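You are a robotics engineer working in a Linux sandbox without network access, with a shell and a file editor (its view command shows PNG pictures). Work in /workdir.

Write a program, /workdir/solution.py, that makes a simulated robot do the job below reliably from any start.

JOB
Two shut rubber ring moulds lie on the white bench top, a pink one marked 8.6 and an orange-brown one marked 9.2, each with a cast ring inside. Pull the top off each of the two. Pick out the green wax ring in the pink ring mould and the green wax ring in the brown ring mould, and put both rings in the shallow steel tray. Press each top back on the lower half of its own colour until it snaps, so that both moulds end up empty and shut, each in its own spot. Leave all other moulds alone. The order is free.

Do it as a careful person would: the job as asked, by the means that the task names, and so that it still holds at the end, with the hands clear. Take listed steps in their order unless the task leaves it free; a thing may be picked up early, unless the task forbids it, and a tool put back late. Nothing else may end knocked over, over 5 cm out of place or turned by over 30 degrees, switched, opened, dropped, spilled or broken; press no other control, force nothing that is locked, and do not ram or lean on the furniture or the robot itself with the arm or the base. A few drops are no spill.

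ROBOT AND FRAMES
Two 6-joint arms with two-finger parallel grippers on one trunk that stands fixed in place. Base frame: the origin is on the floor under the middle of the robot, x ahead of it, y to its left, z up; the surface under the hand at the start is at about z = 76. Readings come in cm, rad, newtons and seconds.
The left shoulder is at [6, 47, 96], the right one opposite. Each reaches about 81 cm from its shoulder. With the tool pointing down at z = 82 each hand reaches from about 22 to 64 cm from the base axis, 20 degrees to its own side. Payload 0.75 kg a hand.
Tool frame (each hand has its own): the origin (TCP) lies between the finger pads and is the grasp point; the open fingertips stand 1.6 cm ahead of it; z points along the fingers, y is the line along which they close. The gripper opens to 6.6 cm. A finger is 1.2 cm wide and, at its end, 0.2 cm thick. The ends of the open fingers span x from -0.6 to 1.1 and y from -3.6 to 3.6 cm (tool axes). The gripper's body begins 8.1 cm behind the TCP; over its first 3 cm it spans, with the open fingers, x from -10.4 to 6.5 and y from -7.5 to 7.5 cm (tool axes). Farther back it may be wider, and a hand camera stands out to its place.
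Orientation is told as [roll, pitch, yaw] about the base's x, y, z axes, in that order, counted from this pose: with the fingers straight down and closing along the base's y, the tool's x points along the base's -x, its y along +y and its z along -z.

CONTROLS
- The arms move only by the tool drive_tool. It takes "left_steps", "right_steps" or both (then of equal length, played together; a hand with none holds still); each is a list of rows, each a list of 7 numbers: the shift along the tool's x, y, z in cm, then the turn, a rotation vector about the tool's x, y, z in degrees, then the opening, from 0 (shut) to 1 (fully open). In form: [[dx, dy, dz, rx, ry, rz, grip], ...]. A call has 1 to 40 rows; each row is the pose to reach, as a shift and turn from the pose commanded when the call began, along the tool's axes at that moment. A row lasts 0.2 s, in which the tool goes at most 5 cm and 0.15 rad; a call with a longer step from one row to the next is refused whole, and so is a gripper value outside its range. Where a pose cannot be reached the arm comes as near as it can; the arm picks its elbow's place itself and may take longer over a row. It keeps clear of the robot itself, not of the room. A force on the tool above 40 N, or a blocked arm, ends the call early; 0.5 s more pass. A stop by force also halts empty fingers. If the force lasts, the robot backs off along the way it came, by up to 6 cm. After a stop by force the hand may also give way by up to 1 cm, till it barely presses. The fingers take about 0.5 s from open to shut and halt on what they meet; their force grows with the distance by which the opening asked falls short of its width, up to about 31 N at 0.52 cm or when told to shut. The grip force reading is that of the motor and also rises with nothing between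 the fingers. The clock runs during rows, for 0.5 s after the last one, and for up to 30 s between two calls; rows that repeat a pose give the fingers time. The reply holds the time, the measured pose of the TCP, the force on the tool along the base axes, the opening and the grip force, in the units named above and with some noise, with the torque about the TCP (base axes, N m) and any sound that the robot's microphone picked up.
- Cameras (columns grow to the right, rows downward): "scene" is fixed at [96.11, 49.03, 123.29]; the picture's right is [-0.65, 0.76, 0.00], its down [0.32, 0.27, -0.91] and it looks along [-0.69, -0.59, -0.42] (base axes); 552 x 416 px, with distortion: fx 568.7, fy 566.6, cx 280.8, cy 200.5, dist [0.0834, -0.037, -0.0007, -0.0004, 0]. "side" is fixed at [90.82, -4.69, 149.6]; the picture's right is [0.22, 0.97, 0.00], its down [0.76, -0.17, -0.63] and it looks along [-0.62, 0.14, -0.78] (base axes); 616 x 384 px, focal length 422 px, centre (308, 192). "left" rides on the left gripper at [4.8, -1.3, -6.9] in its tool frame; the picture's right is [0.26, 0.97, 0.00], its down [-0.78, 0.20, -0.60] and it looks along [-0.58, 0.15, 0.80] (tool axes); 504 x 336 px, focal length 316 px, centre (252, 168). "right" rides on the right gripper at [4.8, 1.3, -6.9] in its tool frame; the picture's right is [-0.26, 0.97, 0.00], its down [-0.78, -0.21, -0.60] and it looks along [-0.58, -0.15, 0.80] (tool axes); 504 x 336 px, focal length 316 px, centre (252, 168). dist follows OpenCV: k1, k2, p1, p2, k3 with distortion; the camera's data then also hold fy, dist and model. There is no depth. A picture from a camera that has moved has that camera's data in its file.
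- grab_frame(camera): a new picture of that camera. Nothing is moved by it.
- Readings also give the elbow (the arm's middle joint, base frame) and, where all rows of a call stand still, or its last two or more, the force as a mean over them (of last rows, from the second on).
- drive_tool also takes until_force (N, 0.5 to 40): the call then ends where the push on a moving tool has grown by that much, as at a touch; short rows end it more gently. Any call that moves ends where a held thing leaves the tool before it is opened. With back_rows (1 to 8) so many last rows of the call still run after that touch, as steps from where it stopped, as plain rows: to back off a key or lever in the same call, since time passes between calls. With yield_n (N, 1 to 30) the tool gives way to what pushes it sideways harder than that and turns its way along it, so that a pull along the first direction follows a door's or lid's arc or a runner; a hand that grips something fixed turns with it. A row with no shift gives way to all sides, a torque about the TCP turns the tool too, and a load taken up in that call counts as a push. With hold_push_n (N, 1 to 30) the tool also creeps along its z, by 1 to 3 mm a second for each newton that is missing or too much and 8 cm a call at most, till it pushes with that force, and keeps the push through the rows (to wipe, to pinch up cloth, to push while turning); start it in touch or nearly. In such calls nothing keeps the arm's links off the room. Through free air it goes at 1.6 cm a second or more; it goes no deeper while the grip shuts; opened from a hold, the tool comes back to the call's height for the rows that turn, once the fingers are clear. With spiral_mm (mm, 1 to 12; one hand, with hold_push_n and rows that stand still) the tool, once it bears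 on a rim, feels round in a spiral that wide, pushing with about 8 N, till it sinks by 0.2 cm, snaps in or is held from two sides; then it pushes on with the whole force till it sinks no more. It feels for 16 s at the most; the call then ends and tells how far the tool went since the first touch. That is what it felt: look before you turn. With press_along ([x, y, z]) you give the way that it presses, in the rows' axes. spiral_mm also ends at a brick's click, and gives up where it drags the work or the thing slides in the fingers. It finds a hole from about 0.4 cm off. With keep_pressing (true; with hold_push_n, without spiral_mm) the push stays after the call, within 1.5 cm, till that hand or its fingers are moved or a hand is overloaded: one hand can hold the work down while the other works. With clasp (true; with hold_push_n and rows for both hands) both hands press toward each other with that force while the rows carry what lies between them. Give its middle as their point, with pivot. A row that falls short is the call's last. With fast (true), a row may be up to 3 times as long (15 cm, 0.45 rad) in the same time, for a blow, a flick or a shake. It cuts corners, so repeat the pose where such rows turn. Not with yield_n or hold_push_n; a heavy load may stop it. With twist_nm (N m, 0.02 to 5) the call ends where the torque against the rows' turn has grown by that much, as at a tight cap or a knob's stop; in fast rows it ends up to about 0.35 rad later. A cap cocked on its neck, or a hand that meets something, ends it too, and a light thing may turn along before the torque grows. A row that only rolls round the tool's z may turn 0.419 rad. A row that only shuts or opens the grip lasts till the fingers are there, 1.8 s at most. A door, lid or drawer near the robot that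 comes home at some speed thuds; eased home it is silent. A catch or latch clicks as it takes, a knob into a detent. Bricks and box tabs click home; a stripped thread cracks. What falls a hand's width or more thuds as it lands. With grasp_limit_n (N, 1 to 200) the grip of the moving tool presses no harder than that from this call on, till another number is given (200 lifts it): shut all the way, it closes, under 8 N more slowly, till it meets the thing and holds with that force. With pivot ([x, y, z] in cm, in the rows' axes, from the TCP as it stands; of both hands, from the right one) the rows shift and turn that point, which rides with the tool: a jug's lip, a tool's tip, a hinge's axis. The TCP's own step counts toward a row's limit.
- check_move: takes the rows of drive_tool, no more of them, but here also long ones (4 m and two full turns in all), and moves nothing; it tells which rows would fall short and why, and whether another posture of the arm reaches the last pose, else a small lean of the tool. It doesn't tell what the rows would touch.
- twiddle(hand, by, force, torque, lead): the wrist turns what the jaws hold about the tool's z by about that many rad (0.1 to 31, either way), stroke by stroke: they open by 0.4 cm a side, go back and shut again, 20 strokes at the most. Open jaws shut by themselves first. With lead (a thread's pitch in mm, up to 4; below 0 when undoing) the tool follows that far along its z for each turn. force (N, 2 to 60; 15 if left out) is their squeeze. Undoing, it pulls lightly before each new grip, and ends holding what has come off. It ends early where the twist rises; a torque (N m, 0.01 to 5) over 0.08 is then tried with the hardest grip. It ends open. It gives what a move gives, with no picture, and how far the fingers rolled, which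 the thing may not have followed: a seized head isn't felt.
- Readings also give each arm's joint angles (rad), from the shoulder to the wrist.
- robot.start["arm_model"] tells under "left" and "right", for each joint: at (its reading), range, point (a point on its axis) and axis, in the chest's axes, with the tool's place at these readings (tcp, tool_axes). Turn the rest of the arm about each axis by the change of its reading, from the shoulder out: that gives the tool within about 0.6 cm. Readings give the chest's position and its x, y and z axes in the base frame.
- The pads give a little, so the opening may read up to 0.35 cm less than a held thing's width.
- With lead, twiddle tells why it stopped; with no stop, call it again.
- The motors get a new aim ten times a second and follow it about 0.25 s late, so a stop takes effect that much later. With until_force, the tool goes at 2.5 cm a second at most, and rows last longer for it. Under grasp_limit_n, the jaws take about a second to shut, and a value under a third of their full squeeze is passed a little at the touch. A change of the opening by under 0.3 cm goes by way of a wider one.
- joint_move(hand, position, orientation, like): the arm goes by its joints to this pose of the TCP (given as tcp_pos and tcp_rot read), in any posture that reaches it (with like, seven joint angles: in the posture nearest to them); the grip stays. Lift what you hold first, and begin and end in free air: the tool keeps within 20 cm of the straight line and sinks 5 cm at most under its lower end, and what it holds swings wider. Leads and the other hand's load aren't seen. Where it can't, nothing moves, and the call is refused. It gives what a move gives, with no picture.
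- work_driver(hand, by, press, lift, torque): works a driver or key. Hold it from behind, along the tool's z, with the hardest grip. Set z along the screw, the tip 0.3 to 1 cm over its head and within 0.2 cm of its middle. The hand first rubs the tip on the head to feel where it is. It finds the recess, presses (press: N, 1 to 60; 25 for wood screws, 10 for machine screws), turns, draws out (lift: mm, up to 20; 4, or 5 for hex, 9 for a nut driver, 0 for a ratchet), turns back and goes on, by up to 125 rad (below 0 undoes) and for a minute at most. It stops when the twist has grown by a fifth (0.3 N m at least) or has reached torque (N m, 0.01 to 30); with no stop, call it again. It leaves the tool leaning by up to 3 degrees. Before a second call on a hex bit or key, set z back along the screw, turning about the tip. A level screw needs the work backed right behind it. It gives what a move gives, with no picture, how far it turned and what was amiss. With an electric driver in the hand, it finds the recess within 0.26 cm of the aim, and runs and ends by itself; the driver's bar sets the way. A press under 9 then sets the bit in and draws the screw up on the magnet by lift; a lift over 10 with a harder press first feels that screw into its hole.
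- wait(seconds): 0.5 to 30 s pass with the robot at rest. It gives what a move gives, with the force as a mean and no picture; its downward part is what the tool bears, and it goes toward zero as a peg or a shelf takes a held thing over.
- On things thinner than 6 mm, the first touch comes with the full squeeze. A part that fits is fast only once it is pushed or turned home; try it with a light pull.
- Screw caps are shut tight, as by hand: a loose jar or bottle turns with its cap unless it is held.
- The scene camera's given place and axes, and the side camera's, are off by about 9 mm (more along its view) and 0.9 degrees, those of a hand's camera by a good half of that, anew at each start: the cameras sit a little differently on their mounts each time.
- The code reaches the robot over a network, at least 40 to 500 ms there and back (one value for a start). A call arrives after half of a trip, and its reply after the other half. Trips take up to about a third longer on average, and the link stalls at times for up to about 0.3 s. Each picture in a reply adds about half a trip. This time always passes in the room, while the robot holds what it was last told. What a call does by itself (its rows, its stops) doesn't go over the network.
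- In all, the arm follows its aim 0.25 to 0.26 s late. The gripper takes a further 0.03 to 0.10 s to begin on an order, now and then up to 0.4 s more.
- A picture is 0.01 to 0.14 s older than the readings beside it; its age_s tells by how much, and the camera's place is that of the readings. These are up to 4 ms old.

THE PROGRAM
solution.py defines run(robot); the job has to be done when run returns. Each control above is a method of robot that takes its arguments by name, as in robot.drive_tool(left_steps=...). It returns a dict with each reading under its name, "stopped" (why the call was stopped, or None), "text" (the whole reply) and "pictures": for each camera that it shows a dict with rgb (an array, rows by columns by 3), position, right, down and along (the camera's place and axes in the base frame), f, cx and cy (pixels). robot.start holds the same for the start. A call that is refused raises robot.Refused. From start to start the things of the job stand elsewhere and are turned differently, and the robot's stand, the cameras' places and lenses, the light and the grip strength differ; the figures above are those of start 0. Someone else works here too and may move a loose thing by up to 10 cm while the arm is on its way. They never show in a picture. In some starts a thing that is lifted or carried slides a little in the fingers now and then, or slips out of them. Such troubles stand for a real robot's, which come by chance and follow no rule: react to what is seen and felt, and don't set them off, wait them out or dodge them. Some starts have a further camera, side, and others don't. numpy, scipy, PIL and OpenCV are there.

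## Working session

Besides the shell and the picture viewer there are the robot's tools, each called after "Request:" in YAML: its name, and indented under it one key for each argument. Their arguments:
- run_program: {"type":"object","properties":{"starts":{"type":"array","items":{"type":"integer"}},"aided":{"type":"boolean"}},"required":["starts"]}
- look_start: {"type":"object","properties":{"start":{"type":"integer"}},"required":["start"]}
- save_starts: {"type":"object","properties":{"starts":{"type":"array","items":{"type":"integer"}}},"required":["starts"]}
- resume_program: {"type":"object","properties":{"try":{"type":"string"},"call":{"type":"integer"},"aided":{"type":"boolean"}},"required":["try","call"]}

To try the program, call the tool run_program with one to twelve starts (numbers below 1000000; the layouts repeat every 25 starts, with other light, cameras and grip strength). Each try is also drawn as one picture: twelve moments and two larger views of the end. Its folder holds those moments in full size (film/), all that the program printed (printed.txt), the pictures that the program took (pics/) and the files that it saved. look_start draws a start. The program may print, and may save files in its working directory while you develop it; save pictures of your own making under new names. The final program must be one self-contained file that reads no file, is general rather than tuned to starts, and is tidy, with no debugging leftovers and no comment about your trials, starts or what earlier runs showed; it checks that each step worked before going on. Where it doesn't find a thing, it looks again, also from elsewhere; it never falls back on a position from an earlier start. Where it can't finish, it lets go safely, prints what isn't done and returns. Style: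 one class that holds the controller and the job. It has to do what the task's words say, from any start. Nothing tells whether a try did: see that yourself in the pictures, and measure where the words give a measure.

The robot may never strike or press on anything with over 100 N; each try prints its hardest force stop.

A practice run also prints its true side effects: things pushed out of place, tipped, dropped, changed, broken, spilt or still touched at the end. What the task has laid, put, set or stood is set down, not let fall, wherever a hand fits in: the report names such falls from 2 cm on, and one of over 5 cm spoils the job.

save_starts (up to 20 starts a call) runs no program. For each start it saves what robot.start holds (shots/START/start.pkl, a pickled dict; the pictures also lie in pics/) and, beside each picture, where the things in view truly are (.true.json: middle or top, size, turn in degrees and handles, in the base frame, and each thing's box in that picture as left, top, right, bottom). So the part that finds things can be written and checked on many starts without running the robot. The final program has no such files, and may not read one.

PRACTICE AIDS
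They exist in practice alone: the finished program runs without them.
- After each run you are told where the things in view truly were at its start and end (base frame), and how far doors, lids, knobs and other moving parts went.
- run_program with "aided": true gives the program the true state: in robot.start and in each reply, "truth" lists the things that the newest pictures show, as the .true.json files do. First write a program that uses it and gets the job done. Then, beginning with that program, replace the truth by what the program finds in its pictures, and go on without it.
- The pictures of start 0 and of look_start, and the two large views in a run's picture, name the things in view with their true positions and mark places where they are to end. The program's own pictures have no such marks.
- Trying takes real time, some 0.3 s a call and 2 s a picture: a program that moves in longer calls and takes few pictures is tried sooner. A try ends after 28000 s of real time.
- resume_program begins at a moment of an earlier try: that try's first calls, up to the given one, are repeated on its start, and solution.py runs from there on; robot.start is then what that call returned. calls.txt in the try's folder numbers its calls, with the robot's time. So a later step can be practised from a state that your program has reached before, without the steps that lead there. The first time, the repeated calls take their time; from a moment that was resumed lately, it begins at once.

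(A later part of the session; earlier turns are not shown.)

```bash
cd /workdir; cat dev/src/a_head.py dev/src/b_vision.py
```

```text
"""Empty two rubber ring moulds into the steel tray and shut them again.

Lengths are in cm and poses are 4x4 matrices in the base frame. A mould part's frame lies in the middle of its
underside, with x along its length. A hand's frame is the tool frame, moved to the middle of the fingertips.
"""
import functools
import itertools

import cv2
import numpy as np
from scipy.ndimage import gaussian_filter1d, map_coordinates
from scipy.optimize import least_squares
from scipy.spatial.transform import Rotation

HANDS = ("left", "right")
COLOURS = ("brown", "pink")
MOST_STEPS, MOST_PICKS = 12, 4
JOINTS = [0, 1, 3, 4, 5, 6]
FULL_OPENING, RING_OPENING, SHOVE_OPENING = 6.6, 3.4, 1.2
FINGERTIPS = np.array([[1, 0, 0, 0.25], [0, 1, 0, 0], [0, 0, 1, 1.6], [0, 0, 0, 1]])
WRIST, REACH = 21.6, 58.8
STIFFNESS = np.array([100, 265, 227, 30, 37, 10])
FRICTION = np.array([[2.5, 3, 8, 3, 4.5, 2.5], [0, 36, 0, 0, 0, 0]])
SAG = np.array([[0, 5, 5, 0, 0, 0], [0, 42, 0, 0, 0, 0]])
LEAST_TURN = np.array([1, 1.5, 3, 3, 3, 3]) / 1000
BENCH, BENCH_EDGE, PLATFORM_CORNER = 76.0, 27.0, (22.0, 87.0)
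ZONE = np.array([(26, -36), (64, 36)])
MOULD_LENGTH, MOULD_WIDTH, EDGE_RADIUS = 6.75, 4.95, 0.28
HEIGHT = {"whole": 3.33, "lower": 1.78, "top": 1.55}
TRAY = ("steel", "tray")
TRAY_LENGTH, TRAY_WIDTH, TRAY_RIM, TRAY_FLOOR = 16.0, 11.0, 1.6, 0.3
SIZE = {"tray": np.array([TRAY_LENGTH, TRAY_WIDTH, TRAY_RIM]),
        **{kind: np.array([MOULD_LENGTH, MOULD_WIDTH, height]) for kind, height in HEIGHT.items()}}
SEAT = np.array([[1, 0, 0, 0], [0, 1, 0, 0], [0, 0, 1, HEIGHT["lower"]], [0, 0, 0, 1]])
CAVITY = np.array([[1, 0, 0, 0.2], [0, 1, 0, 0], [0, 0, 1, HEIGHT["lower"]], [0, 0, 0, 1]])
DOT = {"brown": np.array([0.9, 0.5, HEIGHT["top"]]), "pink": np.array([1.0, 0, HEIGHT["top"]])}
DOT_CONTRAST = {"brown": 0.23, "pink": 0.12}
RING_POINTS = np.array([(-1.1, 0, -0.5), (0, 1.15, -0.3), (0, -1.15, -0.3), (1.3, 0, -0.2), (2.9, 0, -0.3)])


# ---------------------------------------------------------------- geometry

def pose(position=(0, 0, 0), rotation=None):
    result = np.eye(4)
    result[:3, 3] = position
    if rotation is not None:
        result[:3, :3] = rotation
    return result


def spin(vector):
    return cv2.Rodrigues(np.asarray(vector, float))[0]


def spin_of(rotation):
    return Rotation.from_matrix(rotation).as_rotvec()


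def flat(x, y, z, heading):
    """A level pose; heading in degrees."""
    return pose((x, y, z), spin((0, 0, np.radians(heading))))


def heading_of(frame):
    return np.degrees(np.arctan2(frame[1, 0], frame[0, 0]))


def wrap(degrees, period=360):
    return (degrees + period / 2) % period - period / 2


def tilt_of(frame):
    return np.degrees(np.arccos(np.clip(frame[2, 2], -1, 1)))


def shifted(frame, offset):
    return pose(offset) @ frame


def raised(frame, by):
    return shifted(frame, (0, 0, by))


def levelled(frame):
    return flat(*frame[:2, 3], BENCH, heading_of(frame))


def apply(frame, points):
    return np.asarray(points, float) @ frame[:3, :3].T + frame[:3, 3]


def between(first, second, share):
    turn = spin_of(first[:3, :3].T @ second[:3, :3])
    return pose(first[:3, 3] + share * (second[:3, 3] - first[:3, 3]), first[:3, :3] @ spin(share * turn))


def gap(first, second):
    """Distance (cm) and angle (rad) between two poses."""
    return np.linalg.norm(first[:3, 3] - second[:3, 3]), np.linalg.norm(spin_of(first[:3, :3].T @ second[:3, :3]))


def near(first, second, distance, degrees):
    return np.all(np.less(gap(first, second), (distance, np.radians(degrees))))


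def box_points(kind):
    """Points round the underside of a thing, in its own frame."""
    steps = np.linspace(-0.5, 0.5, 7)
    return np.array([(x, y, 0) for x in steps for y in steps if max(abs(x), abs(y)) == 0.5]) * SIZE[kind]


def box_distance(frame, kind, points):
    local = apply(np.linalg.inv(frame), points) - (0, 0, SIZE[kind][2] / 2)
    return np.linalg.norm(np.maximum(np.abs(local) - SIZE[kind] / 2, 0), axis=-1)


def margin_inside(frame, kind, points):
    """How far all these points lie within a thing's outline, seen from above."""
    return (SIZE[kind] / 2 - np.abs(apply(np.linalg.inv(frame), points)))[..., :2].min()


def same_spot(tray, another):
    return margin_inside(tray, "tray", apply(another, box_points("tray"))) > -1.2


@functools.lru_cache
def hand_points(opening):
    """Points on the outside of the fingers, the camera and the gripper's body (hand frame)."""
    fingers = [(x, side * (opening / 2 + y), -back) for side in (-1, 1) for back in (0, 1, 2, 3, 5)
               for x in (0.5 + 0.205 * back, -0.5 - 0.355 * back) for y in (0, 0.182 + 0.437 * back)]
    sections = (-10.6, -9.7, 3), (-10.6, -12.7, 3), (-3, -9.7, 7.5), (3, -9.7, 7.5), (6.3, -9.7, 4), (6, -7.5, 3)
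    return np.array(fingers + [(x, y, z) for x, z, half in sections for y in np.linspace(-half, half, 5)])


def grasp(position, heading, lean):
    """Fingers that point down, then lean toward the heading. The hand camera looks along the heading."""
    return pose(position, spin((0, 0, np.radians(heading))) @ spin((0, np.pi - np.radians(lean), 0)))


def viewpoint(hand, distance):
    """A hand pose drawn back so that the camera sees, between the fingertips, where they were."""
    return hand @ pose(distance * np.array([0.5, 0, -0.86]))


def read_pose(reply, hand):
    rotation = Rotation.from_euler("xyz", reply[hand + "_tcp_rot"]).as_matrix() @ np.diag([-1.0, 1.0, -1.0])
    return pose(reply[hand + "_tcp_pos"], rotation)


def camera_pose(picture):
    axes = np.column_stack([picture["right"], picture["down"], picture["along"]])
    return pose(picture["position"], Rotation.from_matrix(axes).as_matrix())


def cheapest(options, complaint):
    """What follows the lowest finite cost in a list of (cost, ...) tuples."""
    cost, *choice = min(options, key=lambda option: option[0], default=(np.inf,))
    if cost == np.inf:
        raise RuntimeError(complaint)
    return choice


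def other(hand):
    return HANDS[hand == "left"]


def make_arm(start, hand):
    model = start["arm_model"][hand]
    chest = pose(start["chest position"], np.transpose(start["chest axes"]))
    axes = np.array(model["axis"])[JOINTS] @ chest[:3, :3].T
    tool = pose(model["tcp"], Rotation.from_matrix(np.transpose(model["tool_axes"])).as_matrix())
    return {"at": np.array(model["at"])[JOINTS], "range": np.array(model["range"])[JOINTS],
            "points": apply(chest, model["point"])[JOINTS], "axes": axes / np.linalg.norm(axes, axis=1)[:, None],
            "hand": chest @ tool @ FINGERTIPS}


def forward(arm, joints):
    """The hand's pose at these joint angles, and its Jacobian."""
    chain, axes, points = np.eye(4), [], []
    for axis, point, angle in zip(arm["axes"], arm["points"], joints - arm["at"]):
        axes.append(chain[:3, :3] @ axis)
        points.append(apply(chain, point))
        turn = spin(axis * angle)
        chain = chain @ pose(point - turn @ point, turn)
    hand = chain @ arm["hand"]
    return hand, np.hstack([np.cross(axes, hand[:3, 3] - points), axes]).T


def inverse(arm, target, joints):
    """The joint angles near the given ones that bring the hand closest to a pose."""
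    weights = np.array([1, 1, 1, 20, 20, 20])
    for _ in range(40):
        hand, jacobian = forward(arm, joints)
        error = weights * np.r_[target[:3, 3] - hand[:3, 3], spin_of(target[:3, :3] @ hand[:3, :3].T)]
        if np.linalg.norm(error) < 1e-3:
            break
        jacobian = weights[:, None] * jacobian
        step = np.linalg.solve(jacobian.T @ jacobian + 0.1 * np.eye(6), jacobian.T @ error)
        joints = joints + step * min(1, 0.4 / np.abs(step).max())
    return joints


def bearing(arm, point):
    """The direction from the shoulder to a point, in degrees."""
    return np.degrees(np.arctan2(point[1] - arm["points"][1, 1], point[0] - arm["points"][1, 0]))


def stance(arm, hand):
    """A hand pose's heading, within half a turn of the arm's own direction, and its lean."""
    own = bearing(arm, apply(hand, (0, 0, -WRIST)))
    heading = np.degrees(np.arctan2(-hand[0, 1], hand[1, 1]))
    return np.array([own + wrap(heading - own), np.degrees(np.arctan2(-hand[2, 0], -hand[2, 2]))])


def route(arm, first, last):
    """Hand poses that lead from one to another within the arm's reach and the wrist's range."""
    ends = np.array([np.r_[end[:3, 3], stance(arm, end)] for end in (first, last)])
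    count = int(max(gap(first, last)[0] / 6, np.ptp(ends[:, 3]) / 28)) + 1
    poses = []
    for values in np.linspace(*ends, count + 1)[1:-1]:
        hand = grasp(values[:3], *values[3:])
        inward = (arm["points"][1] - apply(hand, (0, 0, -WRIST))) * (1, 1, 0)
        poses.append(shifted(hand, inward * max(0, stretch(arm, hand) + 1.5 - REACH) / np.linalg.norm(inward)))
    return poses + [last]


def stretch(arm, hand):
    return np.linalg.norm(apply(hand, (0, 0, -WRIST)) - arm["points"][1])


def twist(arm, hand):
    return abs(stance(arm, hand)[0] - bearing(arm, apply(hand, (0, 0, -WRIST))))


def in_reach(arm, hand):
    off_platform = np.any(apply(hand, hand_points(FULL_OPENING))[:, ::2] > PLATFORM_CORNER, axis=1).all()
    return off_platform and 22 < stretch(arm, hand) < REACH and twist(arm, hand) < 155

# ---------------------------------------------------------------- pictures

def make_view(picture, frame=None):
    """A white-balanced picture with its lens, its camera's pose and a mask of the pixels that the fingers hide."""
    lens = np.array([[picture["f"], 0, picture["cx"] - 0.5],
                     [0, picture.get("fy", picture["f"]), picture["cy"] - 0.5], [0, 0, 1]])
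    rgb = np.ascontiguousarray(picture["rgb"], np.uint8)
    if picture.get("dist") is not None:
        rgb = cv2.undistort(rgb, lens, np.asarray(picture["dist"], float))
    pixels = rgb[::4, ::4].reshape(-1, 3).astype(np.float32)
    grey = pixels[(pixels.min(1) > 50) & (pixels.max(1) < 235) & (pixels.max(1) < 1.3 * pixels.min(1))]
    white = np.median(grey / grey.mean(1, keepdims=True), 0) if len(grey) > 200 else 1
    return {"rgb": rgb.astype(np.float32) / white, "lens": lens, "hidden": np.zeros(rgb.shape[:2], bool),
            "pose": camera_pose(picture) if frame is None else frame}


def project(view, points):
    local = apply(np.linalg.inv(view["pose"]), points) @ view["lens"].T
    return local[..., :2] / np.maximum(local[..., 2:], 0.05)


def rays(view, pixels):
    pixels = np.asarray(pixels, float)
    result = np.concatenate([pixels, np.ones_like(pixels[..., :1])], -1) @ np.linalg.inv(view["lens"]).T
    return result / np.linalg.norm(result, axis=-1, keepdims=True) @ view["pose"][:3, :3].T


def pixels_per_cm(view, point):
    return view["lens"][0, 0] / np.linalg.norm(point - view["pose"][:3, 3])


def on_level(view, pixels, height):
    direction, origin = rays(view, pixels), view["pose"][:3, 3]
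    return origin + direction * (height - origin[2]) / np.minimum(direction[..., 2:], -1e-3)


def sample(image, pixels):
    if image.ndim == 3:
        return np.stack([sample(image[..., k], pixels) for k in range(image.shape[2])], -1)
    return map_coordinates(image.astype(np.float32), [pixels[..., 1], pixels[..., 0]], order=1, mode="nearest")


def visible(view, pixels, margin=3):
    rows, columns = view["hidden"].shape
    inside = (pixels.min(-1) >= margin) & (pixels[..., 0] < columns - margin - 1) & (pixels[..., 1] < rows - margin - 1)
    return inside & (sample(view["hidden"], pixels) == 0)


def steepest(image, pixels, normals, reach):
    """Where a grey image rises most, or a colour image changes most, along each normal, and by how much a pixel."""
    steps = np.arange(-reach, reach + 0.01, 0.25)
    profiles = sample(image, pixels[:, None] + steps[:, None] * normals[:, None])
    slope = 4 * gaussian_filter1d(profiles, 3, axis=1, order=1, mode="nearest")
    if slope.ndim == 3:
        slope = np.linalg.norm(slope, axis=2)
    peak = np.clip(slope.argmax(1), 1, len(steps) - 2)
    before, at, after = (slope[np.arange(len(peak)), peak + k] for k in (-1, 0, 1))
    offset = steps[peak] + np.clip(0.125 * (before - after) / np.minimum(before - 2 * at + after, -1e-6), -0.25, 0.25)
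    return pixels + offset[:, None] * normals, at


def finger_edges(opening):
    """Points on the three outline edges of each finger, the edges' directions and a point inside (tool frame)."""
    points, directions, inner = [], [], []
    for side in (-1, 1):
        y = side * opening / 2
        for start, direction, shares in (
                ((0.745, y + side * 0.182, 1.6), (0.205, side * 0.437, -1), np.linspace(0.2, 2.6, 14)),
                ((0.745, y, 1.6), (-0.985, 0, 0), np.linspace(0.15, 0.85, 10)),
                ((-0.24, y, 1.6), (-0.355, side * 0.098, -1), np.linspace(0.2, 3.0, 14))):
            points += [np.add(start, share * np.array(direction)) for share in shares]
            directions += [direction] * len(shares)
            inner += [(0.25, y + side * 0.2, 0.3)] * len(shares)
    return np.array(points), np.array(directions), np.array(inner)


def finger_mask(view, tool, opening):
    mask = np.zeros(view["hidden"].shape, np.uint8)
    for side in (-1, 1):
        corners = [(x, side * (opening / 2 + y), 1.6 - back) for back in (0, 6.5)
                   for x in (0.745 + 0.205 * back, -0.24 - 0.355 * back) for y in (0.098 * back, 0.182 + 0.437 * back)]
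        cv2.fillConvexPoly(mask, cv2.convexHull(np.round(project(view, apply(tool, corners))).astype(np.int32)), 1)
    return cv2.dilate(mask, np.ones((9, 9), np.uint8)) > 0


def fit_mount(picture, mount, opening):
    """The hand camera's true pose in the tool frame, from the fingers' outline, and the share of it that fits."""
    view = make_view(picture, mount)
    grey = view["rgb"].max(2)
    points, directions, inner = finger_edges(opening)

    def moved(change):
        return dict(view, pose=mount @ pose(change[:3], spin(change[3:])))

    def outline(change):
        pixels = project(moved(change), points)
        normals = (project(moved(change), points + 0.01 * directions) - pixels)[:, ::-1] * (1, -1)
        normals *= np.sign(((pixels - project(moved(change), inner)) * normals).sum(1))[:, None]
        return pixels, normals / np.linalg.norm(normals, axis=1, keepdims=True)

    across = np.arange(-1.5, 1.51, 0.12)
    shifts = np.array(list(itertools.product(across, across, np.arange(-2.4, 2.41, 0.3))))
    normals = outline(np.zeros(6))[1]
    pixels = project(view, points - (shifts @ mount[:3, :3].T)[:, None])
    clipped = np.clip(grey, 30, 110)
    contrast = (sample(clipped, pixels + 5 * normals) - sample(clipped, pixels - 5 * normals)).mean(1)
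    change = np.r_[shifts[contrast.argmax()], 0, 0, 0]
    for reach in (8, 4, 3):
        pixels, normals = outline(change)
        edge, strength = steepest(grey, pixels, normals, reach)

        def misfit(trial):
            off = ((project(moved(trial), points) - edge) * normals).sum(1)
            return np.r_[off[strength > 12] / 0.4, trial[:3] / 0.7, trial[3:] / 0.006]

        result = least_squares(misfit, change, loss="soft_l1")
        change = result.x
    return moved(change)["pose"], np.sum(np.abs(result.fun[:-6]) < 1.5) / len(points)


def rubber_mask(view, colour):
    red, green, blue = np.moveaxis(cv2.GaussianBlur(view["rgb"], (0, 0), 0.8), 2, 0)
    tint = (blue - green) / np.maximum(red - green, 1)
    vivid = (red - green > 0.15 * (red + green)) & (red - green > 12)
    return vivid & ((tint > 0.15) & (tint < 1.3) if colour == "pink" else (tint < -0.15) & (tint > -1.2))


def blobs(mask, least):
    """The connected parts of a mask, holes filled, that have at least so many pixels."""
    mask = cv2.morphologyEx(mask.astype(np.uint8), cv2.MORPH_OPEN, np.ones((3, 3), np.uint8))
    contours = cv2.findContours(mask, cv2.RETR_EXTERNAL, cv2.CHAIN_APPROX_NONE)[0]
    return [cv2.drawContours(np.zeros_like(mask), [contour], 0, 1, -1) > 0
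            for contour in contours if cv2.contourArea(contour) >= least]


def outline_rays(view, blob, dent=3):
    """Rays through a blob's outline, without the stretches where a finger or the picture's border cuts it off
    and without dents deeper than so many pixels."""
    pixels = np.concatenate(cv2.findContours(blob.astype(np.uint8), cv2.RETR_EXTERNAL, cv2.CHAIN_APPROX_NONE)[0])
    hull = cv2.convexHull(pixels)
    pixels = pixels[::max(1, len(pixels) // 200), 0].astype(float)
    pixels = pixels[[cv2.pointPolygonTest(hull, tuple(pixel), True) < dent for pixel in pixels]]
    down, right = np.gradient(cv2.GaussianBlur(blob.astype(np.float32), (0, 0), 2.5))
    normals = -sample(np.dstack([right, down]), pixels)
    normals /= np.maximum(np.linalg.norm(normals, axis=1, keepdims=True), 1e-6)
    pixels = steepest(view["rgb"], pixels + 0.5 * normals, normals, 3)[0]
    light = view["rgb"].max(2)
    free = sample(light, pixels + 3 * normals) > np.minimum(0.55 * sample(light, pixels - 3 * normals), 55)
    return rays(view, pixels[free & visible(view, pixels)])


def miss_distance(origin, directions, frame, height):
    """By how many cm each ray passes outside a mould part's outline (negative: inside)."""
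    eye = apply(np.linalg.inv(frame), origin) - (0, 0, height / 2)
    normals = np.cross((directions @ frame[:3, :3])[:, None], np.eye(3))
    normals /= np.maximum(np.linalg.norm(normals, axis=2, keepdims=True), 1e-9)
    half = np.array([MOULD_LENGTH, MOULD_WIDTH, height]) / 2 - EDGE_RADIUS
    return (np.abs(normals @ eye) - np.abs(normals) @ half).max(1) - EDGE_RADIUS


def fit_part(outlines, guess, height, lift, tilt, slide=8, scales=(6.0, 1.5, 0.5), pivot=(0, 0, 0)):
    """Fit a part's pose to (view, outline rays) pairs; it may lift and slide (cm) and tilt (degrees) by about so much.

    Blur may move the whole outline in or out by a pixel or so. Returns the pose and each ray's misfit in pixels."""
    middle, pivot = apply(guess, [(0, 0, height / 2), pivot])
    freedom = np.array([slide, slide, lift, np.radians(tilt), np.radians(tilt), 2, 0.5])

    def moved(change):
        return pose(pivot + change[:3], spin(change[3:6])) @ shifted(guess, -pivot)

    def pixels_off(change):
        return 1.5 * np.tanh(change[6]) + np.concatenate([
            miss_distance(view["pose"][:3, 3], directions, moved(change), height) * pixels_per_cm(view, middle)
            for view, directions in outlines])

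    def misfit(change, scale):
        off = pixels_off(change) / scale
        return np.r_[0.5 * np.sign(off) * np.sqrt(np.log1p(off ** 2)), change / freedom]

    change = np.zeros(7)
    for scale in scales:
        change = least_squares(misfit, change, args=(scale,), x_scale=(1, 1, 1, 0.2, 0.2, 0.2, 5), max_nfev=25,
                               ftol=1e-5).x
    return moved(change), pixels_off(change)
```

```bash
cd /workdir; cat dev/src/c_find.py dev/src/c_more.py
```

```text
def face(view, frame, height):
    """A part's upper face, unwarped to one pixel a mm, with its length along the columns."""
    x, y = np.meshgrid(np.linspace(-3, 3, 61), np.linspace(-2, 2, 41))
    return sample(view["rgb"], project(view, apply(frame, np.dstack([x, y, np.full_like(x, height)]))))


def sprue_signs(view, frame, kind):
    """How plainly each end of a part shows the mark of the sprue end: the top's yellow dot or the lower's groove."""
    patch = face(view, frame, HEIGHT[kind])
    if kind == "lower":
        red = patch[..., 0] + 1
        return [1 - red[18:23, end].mean(1).min() / min(red[11:14, end].mean(), red[27:30, end].mean())
                for end in (slice(2, 9), slice(52, 59))]
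    yellow = cv2.blur(patch[..., 1] / (patch[..., 0] + 1), (3, 3))
    return [2 * (yellow[16:25, end].max() - np.median(yellow)) for end in (slice(12, 23), slice(38, 49))]


def find_part(view, colour, kind, guess, rough=False):
    """A part's pose on the bench, or None. With rough, the camera's own pose is only known to some cm."""
    for spot, blob in sorted(rubber_patches(view, colour), key=lambda patch: np.linalg.norm(patch[0] - guess[:3, 3])):
        directions = outline_rays(view, blob)
        for turn in (0, 90, 45, -45) if len(directions) >= 50 else ():
            start = flat(*spot[:2], BENCH, heading_of(guess) + turn)
            frame, misfit = fit_part([(view, directions)], start, HEIGHT[kind], *((2, 5) if rough else (0.06, 0.2)))
            shown = visible(view, project(view, apply(frame, box_points(kind) + (0, 0, HEIGHT[kind])))).mean()
            if np.mean(np.abs(misfit) < 1.5) < 0.75 or shown < 0.6 or abs(frame[2, 3] - BENCH) > (4 if rough else 0.5):
                continue
            dotted = max(sprue_signs(view, frame, "top")) > 0.2 and not has_wax(view, frame)
            if kind != "whole" and dotted != (kind == "top"):
                break
            back, front = sprue_signs(view, frame, kind)
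            expected = np.sign(frame[:3, 0] @ guess[:3, 0])
            return frame if front - back + 0.15 * expected > 0 else frame @ flat(0, 0, 0, 180)
    return None


def find_dot(view, colour):
    """The ray to a top's yellow dot, or None."""
    rubber = sum((blob for _, blob in rubber_patches(view, colour)), np.zeros(view["hidden"].shape, np.float32))
    rubber = cv2.erode(rubber, np.ones((11, 11), np.uint8))
    red, green, blue = np.moveaxis(cv2.GaussianBlur(view["rgb"], (0, 0), 1), 2, 0)
    light = cv2.blur(red * rubber, (41, 41)) / (cv2.blur(rubber, (41, 41)) + 1e-3) + 1
    yellow = rubber * (green > 0.72 * red) * (green < 0.97 * red) * (green - blue) / light
    return rays(view, np.unravel_index(yellow.argmax(), yellow.shape)[::-1]) if yellow.max() > DOT_CONTRAST[colour] else None


def find_halves(views, colour, guess):
    """The poses of a mould's lower half and top, which may lie on each other, from two views; or None."""
    dots = [find_dot(view, colour) for view in views]
    if any(dot is None for dot in dots):
        return None
    across = [np.eye(3) - np.outer(dot, dot) for dot in dots]
    dot = np.linalg.pinv(sum(across)) @ sum(one @ view["pose"][:3, 3] for one, view in zip(across, views))
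    outlines = [(view, np.concatenate([outline_rays(view, blob, np.inf) for _, blob in rubber_patches(view, colour)]))
                for view in views]
    masks = [rubber_mask(view, colour) for view in views]

    def best_fit(starts, kind, *freedom, pivot=(0, 0, 0)):
        fits = []
        for start in starts:
            frame, misfit = fit_part(outlines, start, HEIGHT[kind], *freedom, scales=(3.0, 1.0), pivot=pivot)
            spill = sum((silhouette(view, frame, kind) & ~mask & ~view["hidden"]).sum() for view, mask in zip(views, masks))
            hovering = min(abs(apply(frame, box_points(kind))[:, 2].min() - BENCH), 1)
            fits.append((np.sum(np.abs(misfit) < 2) - spill / 20 - hovering * tilt_of(frame), frame, misfit))
        return max(fits, key=lambda fit: fit[0])[1:]

    leans = (0, 0, 0), (0.7, 0, 0), (-0.7, 0, 0), (0, 0.4, 0), (0, -0.4, 0)
    starts = [flat(*dot, heading_of(guess) + turn) @ pose(rotation=spin(lean)) @ pose(-DOT[colour])
              for turn in range(0, 360, 30) for lean in leans]
    top, _ = best_fit(starts, "top", 0.08, 15, 0.05, pivot=DOT[colour])
    outlines = [(view, directions[miss_distance(view["pose"][:3, 3], directions, top, HEIGHT["top"]) > 0.2])
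                for view, directions in outlines]
    rest = [on_level(view, np.argwhere(blob).mean(0)[::-1], BENCH + 1) for view, mask in zip(views, masks)
            for blob in blobs(mask & ~silhouette(view, top, "top"), 300)]
    starts = [flat(*spot[:2], BENCH, heading_of(guess) + turn) for spot in rest if in_zone(spot) for turn in (0, 60, -60)]
    lower, misfit = best_fit([levelled(guess), levelled(top)] + starts, "lower", 0.06, 0.2, 8)
    LOG('heap', FS(lower), FS(top), apply(np.linalg.inv(top), dot), np.sum(np.abs(misfit) < 2.5), len(misfit))
    if np.linalg.norm(apply(top, DOT[colour]) - dot) > 0.7 or np.sum(np.abs(misfit) < 2.5) < max(30, 0.6 * len(misfit)):
        return None
    return lower if lower[:3, 0] @ guess[:3, 0] > 0 else lower @ flat(0, 0, 0, 180), top


def in_zone(point):
    return np.all((ZONE[0] < point[:2]) & (point[:2] < ZONE[1]))


def rubber_patches(view, colour):
    """The middles and masks of the mould-sized patches of a colour within the arms' reach."""
    patches = [(on_level(view, np.argwhere(blob).mean(0)[::-1], BENCH + 1.5), blob)
               for blob in blobs(rubber_mask(view, colour), 60)]
    return [(spot, blob) for spot, blob in patches
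            if in_zone(spot) and 12 < blob.sum() / pixels_per_cm(view, spot) ** 2 < 140]


def wax_mask(rgb):
    red, green, blue = np.moveaxis(cv2.GaussianBlur(rgb, (0, 0), 0.8), 2, 0)
    return (green > 0.85 * red) & (green > 1.1 * blue + 2) & (green < 190)


def has_wax(view, frame):
    return wax_mask(face(view, frame, HEIGHT["lower"])).sum() > 50


def fit_arms(arms, mounts, sightings, frames):
    """The joints' offsets and the cameras' mounts that make all sightings of the shut moulds agree.

    Also returns the moulds' poses and the worst sighting's misfit in cm."""
    def unpack(values):
        offsets, cameras = {}, {}
        for hand, own in zip(HANDS, values[:18].reshape(2, 9)):
            offsets[hand] = own[:6]
            cameras[hand] = pose(rotation=spin(own[6:])) @ mounts[hand]
        return offsets, cameras, {colour: flat(*frame[:2, 3] + change[:2], BENCH, heading_of(frame) + change[2])
                                  for (colour, frame), change in zip(frames.items(), values[18:].reshape(-1, 3))}

    def misses(values):
        offsets, cameras, places = unpack(values)
        for hand, joints, colour, directions in sightings:
            camera = forward(arms[hand], joints + offsets[hand])[0] @ np.linalg.inv(FINGERTIPS) @ cameras[hand]
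            yield miss_distance(camera[:3, 3], directions @ camera[:3, :3].T, places[colour], HEIGHT["whole"])

    def misfit(values, scale):
        off = np.concatenate(list(misses(values))) / scale
        return np.r_[0.3 * np.sign(off) * np.sqrt(np.log1p(off ** 2)), values / spread]

    spread = np.array([0.03, 0.02, 0.02, 0.05, 0.05, 0.07, 0.004, 0.004, 0.004] * 2 + [5, 5, 20] * len(frames))
    values = np.zeros(len(spread))
    for scale in (0.6, 0.1):
        values = least_squares(misfit, values, args=(scale,), x_scale=spread, max_nfev=12, ftol=1e-4).x
    return *unpack(values), max(np.percentile(np.abs(off), 75) for off in misses(values))


def unwarp(view, image, frame, half, cell):
    """What an image shows on a square of a frame's xy plane, with x along the columns and cell cm to a pixel."""
    plane = view["lens"] @ (np.linalg.inv(view["pose"]) @ frame)[:3, [0, 1, 3]]
    plane = plane @ [[cell, 0, -half], [0, cell, -half], [0, 0, 1]]
    size = 2 * round(half / cell) + 1
    return cv2.warpPerspective(image.astype(np.float32), plane, (size, size),
                               flags=cv2.INTER_LINEAR | cv2.WARP_INVERSE_MAP)


def find_tray(view, middle, half=36, cell=0.2):
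    """The pose at which the tray's rim and bottom edges fit the picture best, and how well (0 to 1)."""
    grey = np.log(cv2.GaussianBlur(view["rgb"].mean(2), (0, 0), 0.6) + 15)
    shown = cv2.erode(1 - view["hidden"].astype(np.uint8), np.ones((7, 7), np.uint8), borderValue=0)
    best = None, 0
    for heading in range(0, 180, 2):
        sides = 0
        for level in (TRAY_RIM, TRAY_FLOOR / 2):
            plane = flat(*middle[:2], BENCH + level, heading)
            slopes = np.abs(np.gradient(cv2.GaussianBlur(unwarp(view, grey, plane, half, cell), (3, 3), 0)))
            seen = unwarp(view, shown, plane, half, cell) > 0.9
            support = []
            for axis, length, apart in ((0, TRAY_LENGTH, TRAY_WIDTH), (1, TRAY_WIDTH, TRAY_LENGTH)):
                edge = np.where(seen, np.clip((slopes[axis] - 3 * slopes[1 - axis]) / 0.03, 0, 1), np.float32(0.3))
                line = cv2.blur(edge, (round(length / cell), 1)[::1 - 2 * axis])
                support += [np.roll(line, way * round((apart / 2 - 0.15) / cell), axis) for way in (-1, 1)]
            sides = sides + np.array(support) / 2
        score = (sides.mean(0) + sides.min(0)) / 2
        row, column = np.unravel_index(score.argmax(), score.shape)
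        if score.max() > best[1]:
            best = flat(*middle[:2], BENCH, heading) @ pose((column * cell - half, row * cell - half, 0)), score.max()
    return best


def find_rings(view, middle, half=12, cell=0.1):
    """The wax rings that lie level with a point: frames in the middle of the band, with x along the stem."""
    plane, mask = flat(*middle, 0), wax_mask(view["rgb"]) & ~view["hidden"]
    wax = unwarp(view, mask, plane, half, cell)
    grid = np.dstack(np.meshgrid(*[np.arange(-3.5, 3.51, cell)] * 2, 0))
    headings, scores = range(0, 360, 8), []
    for heading in headings:
        x, y, _ = np.moveaxis(apply(flat(0, 0, 0, -heading), grid), 2, 0)
        band = (np.hypot(x - np.clip(x, -0.15, 0.1), y) < 1.17) & (np.hypot(x - 0.1, y) > 0.8)
        shape = (band | (x > 1) & (x < 2.9) & (np.abs(y) < 0.2)).astype(np.float32)
        within, around = (cv2.filter2D(wax, -1, kernel, borderType=cv2.BORDER_CONSTANT)
                          for kernel in (shape, cv2.dilate(shape, np.ones((11, 11), np.uint8))))
        scores.append(within / np.sqrt(shape.sum() * np.maximum(around, 1)))
    spokes = [np.outer(np.linspace(0.6, 1.6, 11), flat(0, 0, 0, heading)[:3, 0]) for heading in headings]
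    score, rings = np.max(scores, 0), []
    while score.max() > 0.57:
        row, column = np.unravel_index(score.argmax(), score.shape)
        heading = headings[np.argmax([one[row, column] for one in scores])]
        ring = plane @ flat(column * cell - half, row * cell - half, 0, heading)
        closed = np.mean(sample(mask, project(view, apply(ring, spokes))).max(1) > 0.5)
        if closed > 0.66:
            rings.append(ring)
        cv2.circle(score, (int(column), int(row)), round(2 / cell), 0, -1)
    return rings


def silhouette(view, frame, kind):
    corners = np.array(list(itertools.product((-0.5, 0.5), (-0.5, 0.5), (0, 1)))) * SIZE[kind]
    hull = cv2.convexHull(np.round(project(view, apply(frame, corners))).astype(np.int32))
    return cv2.fillConvexPoly(np.zeros(view["hidden"].shape, np.uint8), hull, 1) > 0
```

```bash
cd /workdir; cat dev/src/d_control.py dev/src/e_look.py
```

```text
# ---------------------------------------------------------------- controller and job

class MouldJob:
    def __init__(self, robot):
        self.robot, self.reply, self.heard = robot, robot.start, ""
        self.arm = {hand: make_arm(robot.start, hand) for hand in HANDS}
        self.command = {hand: read_pose(robot.start, hand) for hand in HANDS}
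        self.width = dict.fromkeys(HANDS, FULL_OPENING)
        self.offsets = {hand: np.zeros(6) for hand in HANDS}
        self.mount = {hand: np.linalg.inv(self.command[hand]) @ camera_pose(robot.start["pictures"][hand])
                      for hand in HANDS}
        self.place, self.home, self.ring, self.picks = {}, {}, {}, {}
        self.ring_state = dict.fromkeys(COLOURS, "inside")
        self.fast = set()

    # ------------------------------------------------------------ moving

    def joints(self, hand):
        angles = np.array(self.reply[hand + "_joint angles"])[JOINTS]
        return inverse(self.arm[hand], read_pose(self.reply, hand) @ FINGERTIPS, angles)

    def where(self, hand):
        return forward(self.arm[hand], self.joints(hand) + self.offsets[hand])[0]

    def opening(self, hand):
        return self.reply[hand + "_opening"]

    def aim(self, hand, joints, ways=0, push=0):
        """The tool pose to command for these joint angles.

        It makes up for the sag and for the friction of joints that turn these ways, and adds a downward push (N)."""
        arm = self.arm[hand]
        lever = -forward(arm, joints)[1][2] / 100
        ahead = (ways * (FRICTION[0] + FRICTION[1] * lever) - SAG[0] - SAG[1] * lever) / 1000 + push * lever / STIFFNESS
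        return forward(arm, joints + ahead)[0] @ np.linalg.inv(FINGERTIPS)

    def drive(self, hand, commands, **options):
        """Command these tool poses one after the other."""
        steps = [self.command[hand]]
        for command in commands:
            distance, angle = gap(steps[-1], command)
            count = int(max(distance / 4.8, angle / 0.145)) + 1
            steps += [between(steps[-1], command, (k + 1) / count) for k in range(count)]
        for first in range(1, len(steps), 20):
            batch = steps[first:first + 20]
            rows = [[*step[:3, 3], *np.degrees(spin_of(step[:3, :3])), self.width[hand] / FULL_OPENING]
                    for step in np.linalg.inv(self.command[hand]) @ batch]
            self.reply = self.robot.drive_tool(**{hand + "_steps": np.array(rows).tolist()}, **options)
            self.heard += str(self.reply.get("heard") or "")
            self.command[hand] = batch[-1]
            if self.reply["stopped"]:
                self.command = {each: read_pose(self.reply, each) for each in HANDS}
                raise RuntimeError(f"the {hand} arm was stopped: {self.reply['stopped']}")

    def move(self, hand, *targets, step=3.0, hold=0, push=0):
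        """Go through these hand poses in straight lines."""
        arm, offsets = self.arm[hand], self.offsets[hand]
        here, commands, ways = self.where(hand), [], np.zeros(6)
        joints = passed = self.joints(hand)
        for target in targets:
            distance, angle = gap(here, target)
            count = int(max(distance / step, angle / 0.125)) + 1
            for k in range(count):
                waypoint = between(here, target, (k + 1) / count)
                joints = inverse(arm, waypoint, joints + offsets) - offsets
                if gap(forward(arm, joints + offsets)[0], waypoint)[0] > 0.3:
                    raise RuntimeError(f"the {hand} arm cannot reach {waypoint[:3, 3].round()}")
                turning = np.abs(joints - passed) > LEAST_TURN
                ways, passed = np.where(turning, np.sign(joints - passed), ways), np.where(turning, joints, passed)
                commands.append(self.aim(hand, joints, ways, push))
            here = target
        self.drive(hand, commands + commands[-1:] * hold)

    def settle(self, hand, target, within=0.1, step=3.0):
        """Go to a pose in free air and correct what is left."""
        for _ in range(5):
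            self.move(hand, target, step=step)
            if np.linalg.norm((self.where(hand) - target)[:3, 3] * (1, 1, 0.3)) < within:
                break

    def travel(self, hand, target, height=BENCH + 9):
        """Go up, across and down."""
        first, last = (raised(end, max(0, height - end[2, 3])) for end in (self.where(hand), target))
        self.move(hand, first, *route(self.arm[hand], first, last), target, hold=1)

    def stay(self, hand, push=0, **options):
        """Rest where the hand is, with no strain on the joints but that of a push."""
        self.drive(hand, [self.aim(hand, self.joints(hand), push=push)] * 3, **options)

    def grip(self, hand, width, force=200, push=0):
        self.width[hand] = width
        self.stay(hand, push, grasp_limit_n=force)
        return self.opening(hand)

    def reset(self, hand, target):
        """Give a hand a pose outright, so that its commanded pose is known."""
        tool = target @ np.linalg.inv(FINGERTIPS)
        angles = Rotation.from_matrix(tool[:3, :3] @ np.diag([-1.0, 1.0, -1.0])).as_euler("xyz")
        self.reply = self.robot.joint_move(hand=hand, position=tool[:3, 3].tolist(), orientation=angles.tolist(),
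                                           like=self.reply[hand + "_joint angles"])
        self.command[hand] = tool

    def park(self, hand):
        shoulder = self.arm[hand]["points"][1]
        side = np.sign(shoulder[1])
        rest = grasp((shoulder[0] + 28, shoulder[1] - 13 * side, BENCH + 16), -30 * side, 0)
        if gap(self.where(hand), rest)[0] > 2:
            self.travel(hand, rest)

    # ------------------------------------------------------------ looking

    def picture(self, camera):
        return self.robot.grab_frame(camera=camera)["pictures"][camera]

    def view(self, hand, picture=None):
        tool = self.where(hand) @ np.linalg.inv(FINGERTIPS)
        view = make_view(picture or self.picture(hand), tool @ self.mount[hand])
        view["hidden"] = finger_mask(view, tool, self.opening(hand))
        return view

    def glance(self):
        """Note roughly where the tray and the moulds are, from the fixed cameras and then from the hands."""
        views = [make_view(self.picture(camera)) for camera in self.robot.start["pictures"] if camera not in HANDS]
        for hand, y in (("right", -5), ("left", 5), ("right", -20), ("left", 20), (None, 0)):
            spots = {colour: [spot for view in views for spot, _ in rubber_patches(view, colour)] for colour in COLOURS}
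            tray, score = max((find_tray(view, ZONE.mean(0)) for view in views), key=lambda fit: fit[1])
            if all(spots.values()) and score > (0.55 if hand else 0):
                break
            if not hand:
                raise RuntimeError("the two moulds are not to be seen")
            views.append(self.look_at(hand, np.array([ZONE[:, 0].mean(), y, BENCH]), 0, 0, 24))
        self.place[TRAY] = tray
        for colour, own in spots.items():
            spot = min(own, key=lambda one: np.linalg.norm(own - one, axis=1).clip(0, 6).sum())
            self.place[colour, "whole"] = flat(*spot[:2], BENCH, 0)

    def nearer_hands(self, point):
        return sorted(HANDS, key=lambda hand: np.linalg.norm(point - self.arm[hand]["points"][1]))

    def look_at(self, hand, point, turn=0, lean=-10, distance=10):
        """Aim a hand's camera at a point, leaning more where the reach asks for it; returns its view."""
        arm = self.arm[hand]
        for share, extra in ((1, 0), (1, 10), (0.7, 20), (0.5, 30), (0.2, 40), (0, 50)):
            target = viewpoint(grasp(point, bearing(arm, point) + share * turn, min(lean + extra, 30)), distance)
            if in_reach(arm, target):
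                if self.width[other(hand)] == FULL_OPENING:
                    self.park(other(hand))
                self.travel(hand, target, BENCH + 6)
                return self.view(hand)
        raise RuntimeError(f"the {hand} camera cannot get over {point.round()}")

    def sight(self, view, colour, kind, rough=False):
        frame = find_part(view, colour, kind, self.place[colour, kind], rough)
        if frame is not None:
            self.place[colour, kind] = frame
        return frame

    def fit_cameras(self):
        for hand in HANDS:
            self.reset(hand, raised(self.where(hand), 1))
            self.park(hand)
        for hand in HANDS:
            fits, rest = [], self.where(hand)
            for turn in (0, 30, -30):
                self.travel(hand, grasp(rest[:3, 3] + (2, 0, -5), stance(self.arm[hand], rest)[0] + turn, -15))
                fits.append(fit_mount(self.picture(hand), self.mount[hand], self.opening(hand)))
                if fits[-1][1] > 0.85:
                    break
            self.mount[hand] = max(fits, key=lambda fit: fit[1])[0]

    def fit_joints(self):
        """Look at the moulds from several sides, and learn from that how far each joint's reading is off."""
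        sightings = []
        for hand in HANDS:
            near, far = sorted(COLOURS, key=lambda colour: np.linalg.norm(
                self.place[colour, "whole"][:3, 3] - self.arm[hand]["points"][1]))
            for colour, turn, lean, distance in ((near, 0, -20, 13), (near, -80, 0, 9), (near, 0, 25, 10),
                                                 (near, 80, 0, 9), (far, 0, 0, 10)):
                view = self.look_at(hand, apply(self.place[colour, "whole"], (0, 0, 2)), turn, lean, distance)
                frame = self.sight(view, colour, "whole", rough=True)
                if frame is not None:
                    self.place[colour, "whole"] = flat(*frame[:2, 3], BENCH, heading_of(frame))
                    directions = np.concatenate([outline_rays(view, blob) for blob in blobs(rubber_mask(view, colour), 400)])
                    fitting = np.abs(miss_distance(view["pose"][:3, 3], directions, frame, HEIGHT["whole"])) < 0.1
                    sightings.append((hand, self.joints(hand), colour, directions[fitting][::2] @ view["pose"][:3, :3]))
        if len(sightings) < 8:
            raise RuntimeError("the moulds are not seen where they were")
        offsets, mounts, frames, worst = fit_arms(self.arm, self.mount, sightings,
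                                                  {colour: self.place[colour, "whole"] for colour in COLOURS})
        LOG('calib', len(sightings), worst, {h: np.degrees(o) for h, o in offsets.items()}, {c: (f[:3, 3], heading_of(f)) for c, f in frames.items()})
        if worst > 0.3:
            raise RuntimeError("the views of the moulds do not agree")
        self.offsets, self.mount = offsets, mounts
        self.place.update({(colour, "whole"): frame for colour, frame in frames.items()})
        self.home = frames

    def base_of(self, colour):
        return self.place.get((colour, "whole"), self.place.get((colour, "lower")))

    def take_stock(self, colour):
        """Find out anew where a mould's halves are."""
        last = self.base_of(colour)
        for sweep, turns in ((0, (-40, 40)), (0, (0, 80)), (-12, (-80, 0)), (12, (-20, 60))):
            middle = last[:3, 3] + (0, sweep, 1.5)
            view = self.look_at(self.nearer_hands(middle)[0], middle, np.mean(turns), -5, 22)
            spots = [spot for spot, _ in rubber_patches(view, colour)]
            if not spots:
                continue
            middle, distance = np.mean(spots, 0), min(10 + 0.7 * np.ptp(spots, axis=0).max(), 22)
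            views = [self.look_at(self.nearer_hands(middle)[0], middle, turn, -5, distance) for turn in turns]
            wholes = [find_part(view, colour, "whole", last) for view in views]
            if all(whole is not None for whole in wholes):
                LOG('stock', colour, "'whole'", FS(wholes[0]))
                return self.note(colour, whole=wholes[0])
            halves = find_halves(views, colour, last)
            if halves:
                self.fast.discard(colour)
                return self.note(colour, lower=halves[0], top=halves[1])
        raise RuntimeError(f"the halves of the {colour} mould are not to be seen")

    def note(self, colour, **parts):
        self.place = {key: frame for key, frame in self.place.items() if key[0] != colour}
        self.place.update({(colour, kind): frame for kind, frame in parts.items()})

    def seek_tray(self, hand):
        """Find the tray from a hand's own side of the bench, where it leaves room for the other hand."""
        side = np.sign(self.arm[hand]["points"][1, 1])
        middle = self.place[TRAY][:3, 3]
        for turn, offset in ((40, 0), (25, 0), (40, -9), (30, 9)):
            frame, score = find_tray(self.look_at(hand, middle + (offset, 0, 0), -side * turn, 15, 33), middle, 24)
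            LOG('tray', FS(frame), score)
            if score > (0.35 if same_spot(frame, self.place[TRAY]) else 0.5):
                last = self.place[TRAY]
                self.place[TRAY] = frame if frame[:3, 0] @ last[:3, 0] > 0 else frame @ flat(0, 0, 0, 180)
                for colour in self.delivered() if not same_spot(frame, last) else ():
                    self.ring[colour] = self.place[TRAY] @ np.linalg.inv(last) @ self.ring[colour]
                return frame
        raise RuntimeError("the tray is not to be seen")

    def delivered(self):
        return {colour for colour in COLOURS if self.ring_state[colour] == "in the tray"}

    def level_at(self, point):
        """The height of what a ring would lie on there."""
        return BENCH + max([TRAY_FLOOR if key == TRAY else HEIGHT[key[1]] for key, frame in self.place.items()
                            if margin_inside(frame, key[1], point) > 0], default=0)

    def sight_ring(self, view, colour, spot):
        """Note where a ring lies, if the picture shows one round a spot that is not the other mould's."""
        last, rings = self.ring[colour], []
        for ring in find_rings(view, (*spot[:2], BENCH + 1.2)):
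            pixel = project(view, ring[:3, 3])
            level = self.level_at(ring[:3, 3])
            ring = flat(*on_level(view, pixel, level + 0.3)[:2], level, heading_of(ring))
            LOG('   ring', FS(ring), 0)
            if all(gap(ring, self.ring[own])[0] > 1.5 for own in self.delivered() - {colour}):
                rings.append(ring)
        ring = min(rings, key=lambda one: gap(one, last)[0], default=None)
        lower = self.sight(view, colour, "lower") if (colour, "lower") in self.place else None
        if lower is not None and has_wax(view, lower) and (ring is None or near(ring, lower @ CAVITY, 0.5, 20)):
            self.ring[colour], self.ring_state[colour] = lower @ CAVITY, "inside"
            return True
        if ring is not None:
            in_tray = margin_inside(self.place[TRAY], "tray", apply(ring, RING_POINTS)) > 1.4
            self.ring[colour], self.ring_state[colour] = ring, "in the tray" if in_tray else "loose"
        return ring is not None

    def seek_ring(self, colour):
        """Look for a ring where it was last, then by its mould and in the tray, from more and more sides."""
        spots = [frame[:3, 3] for frame in (self.ring[colour], self.base_of(colour), self.place[TRAY])]
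        for (rank, turn, distance), spot in itertools.product(((0, 0, 10), (1, 0, 14), (0, 50, 16), (0, -50, 16)), spots):
            if self.sight_ring(self.look_at(self.nearer_hands(spot)[rank], spot, turn, -15, distance), colour, spot):
                return
        self.ring_state[colour] = "lost"
        raise RuntimeError(f"the ring of the {colour} mould is not to be seen")
```

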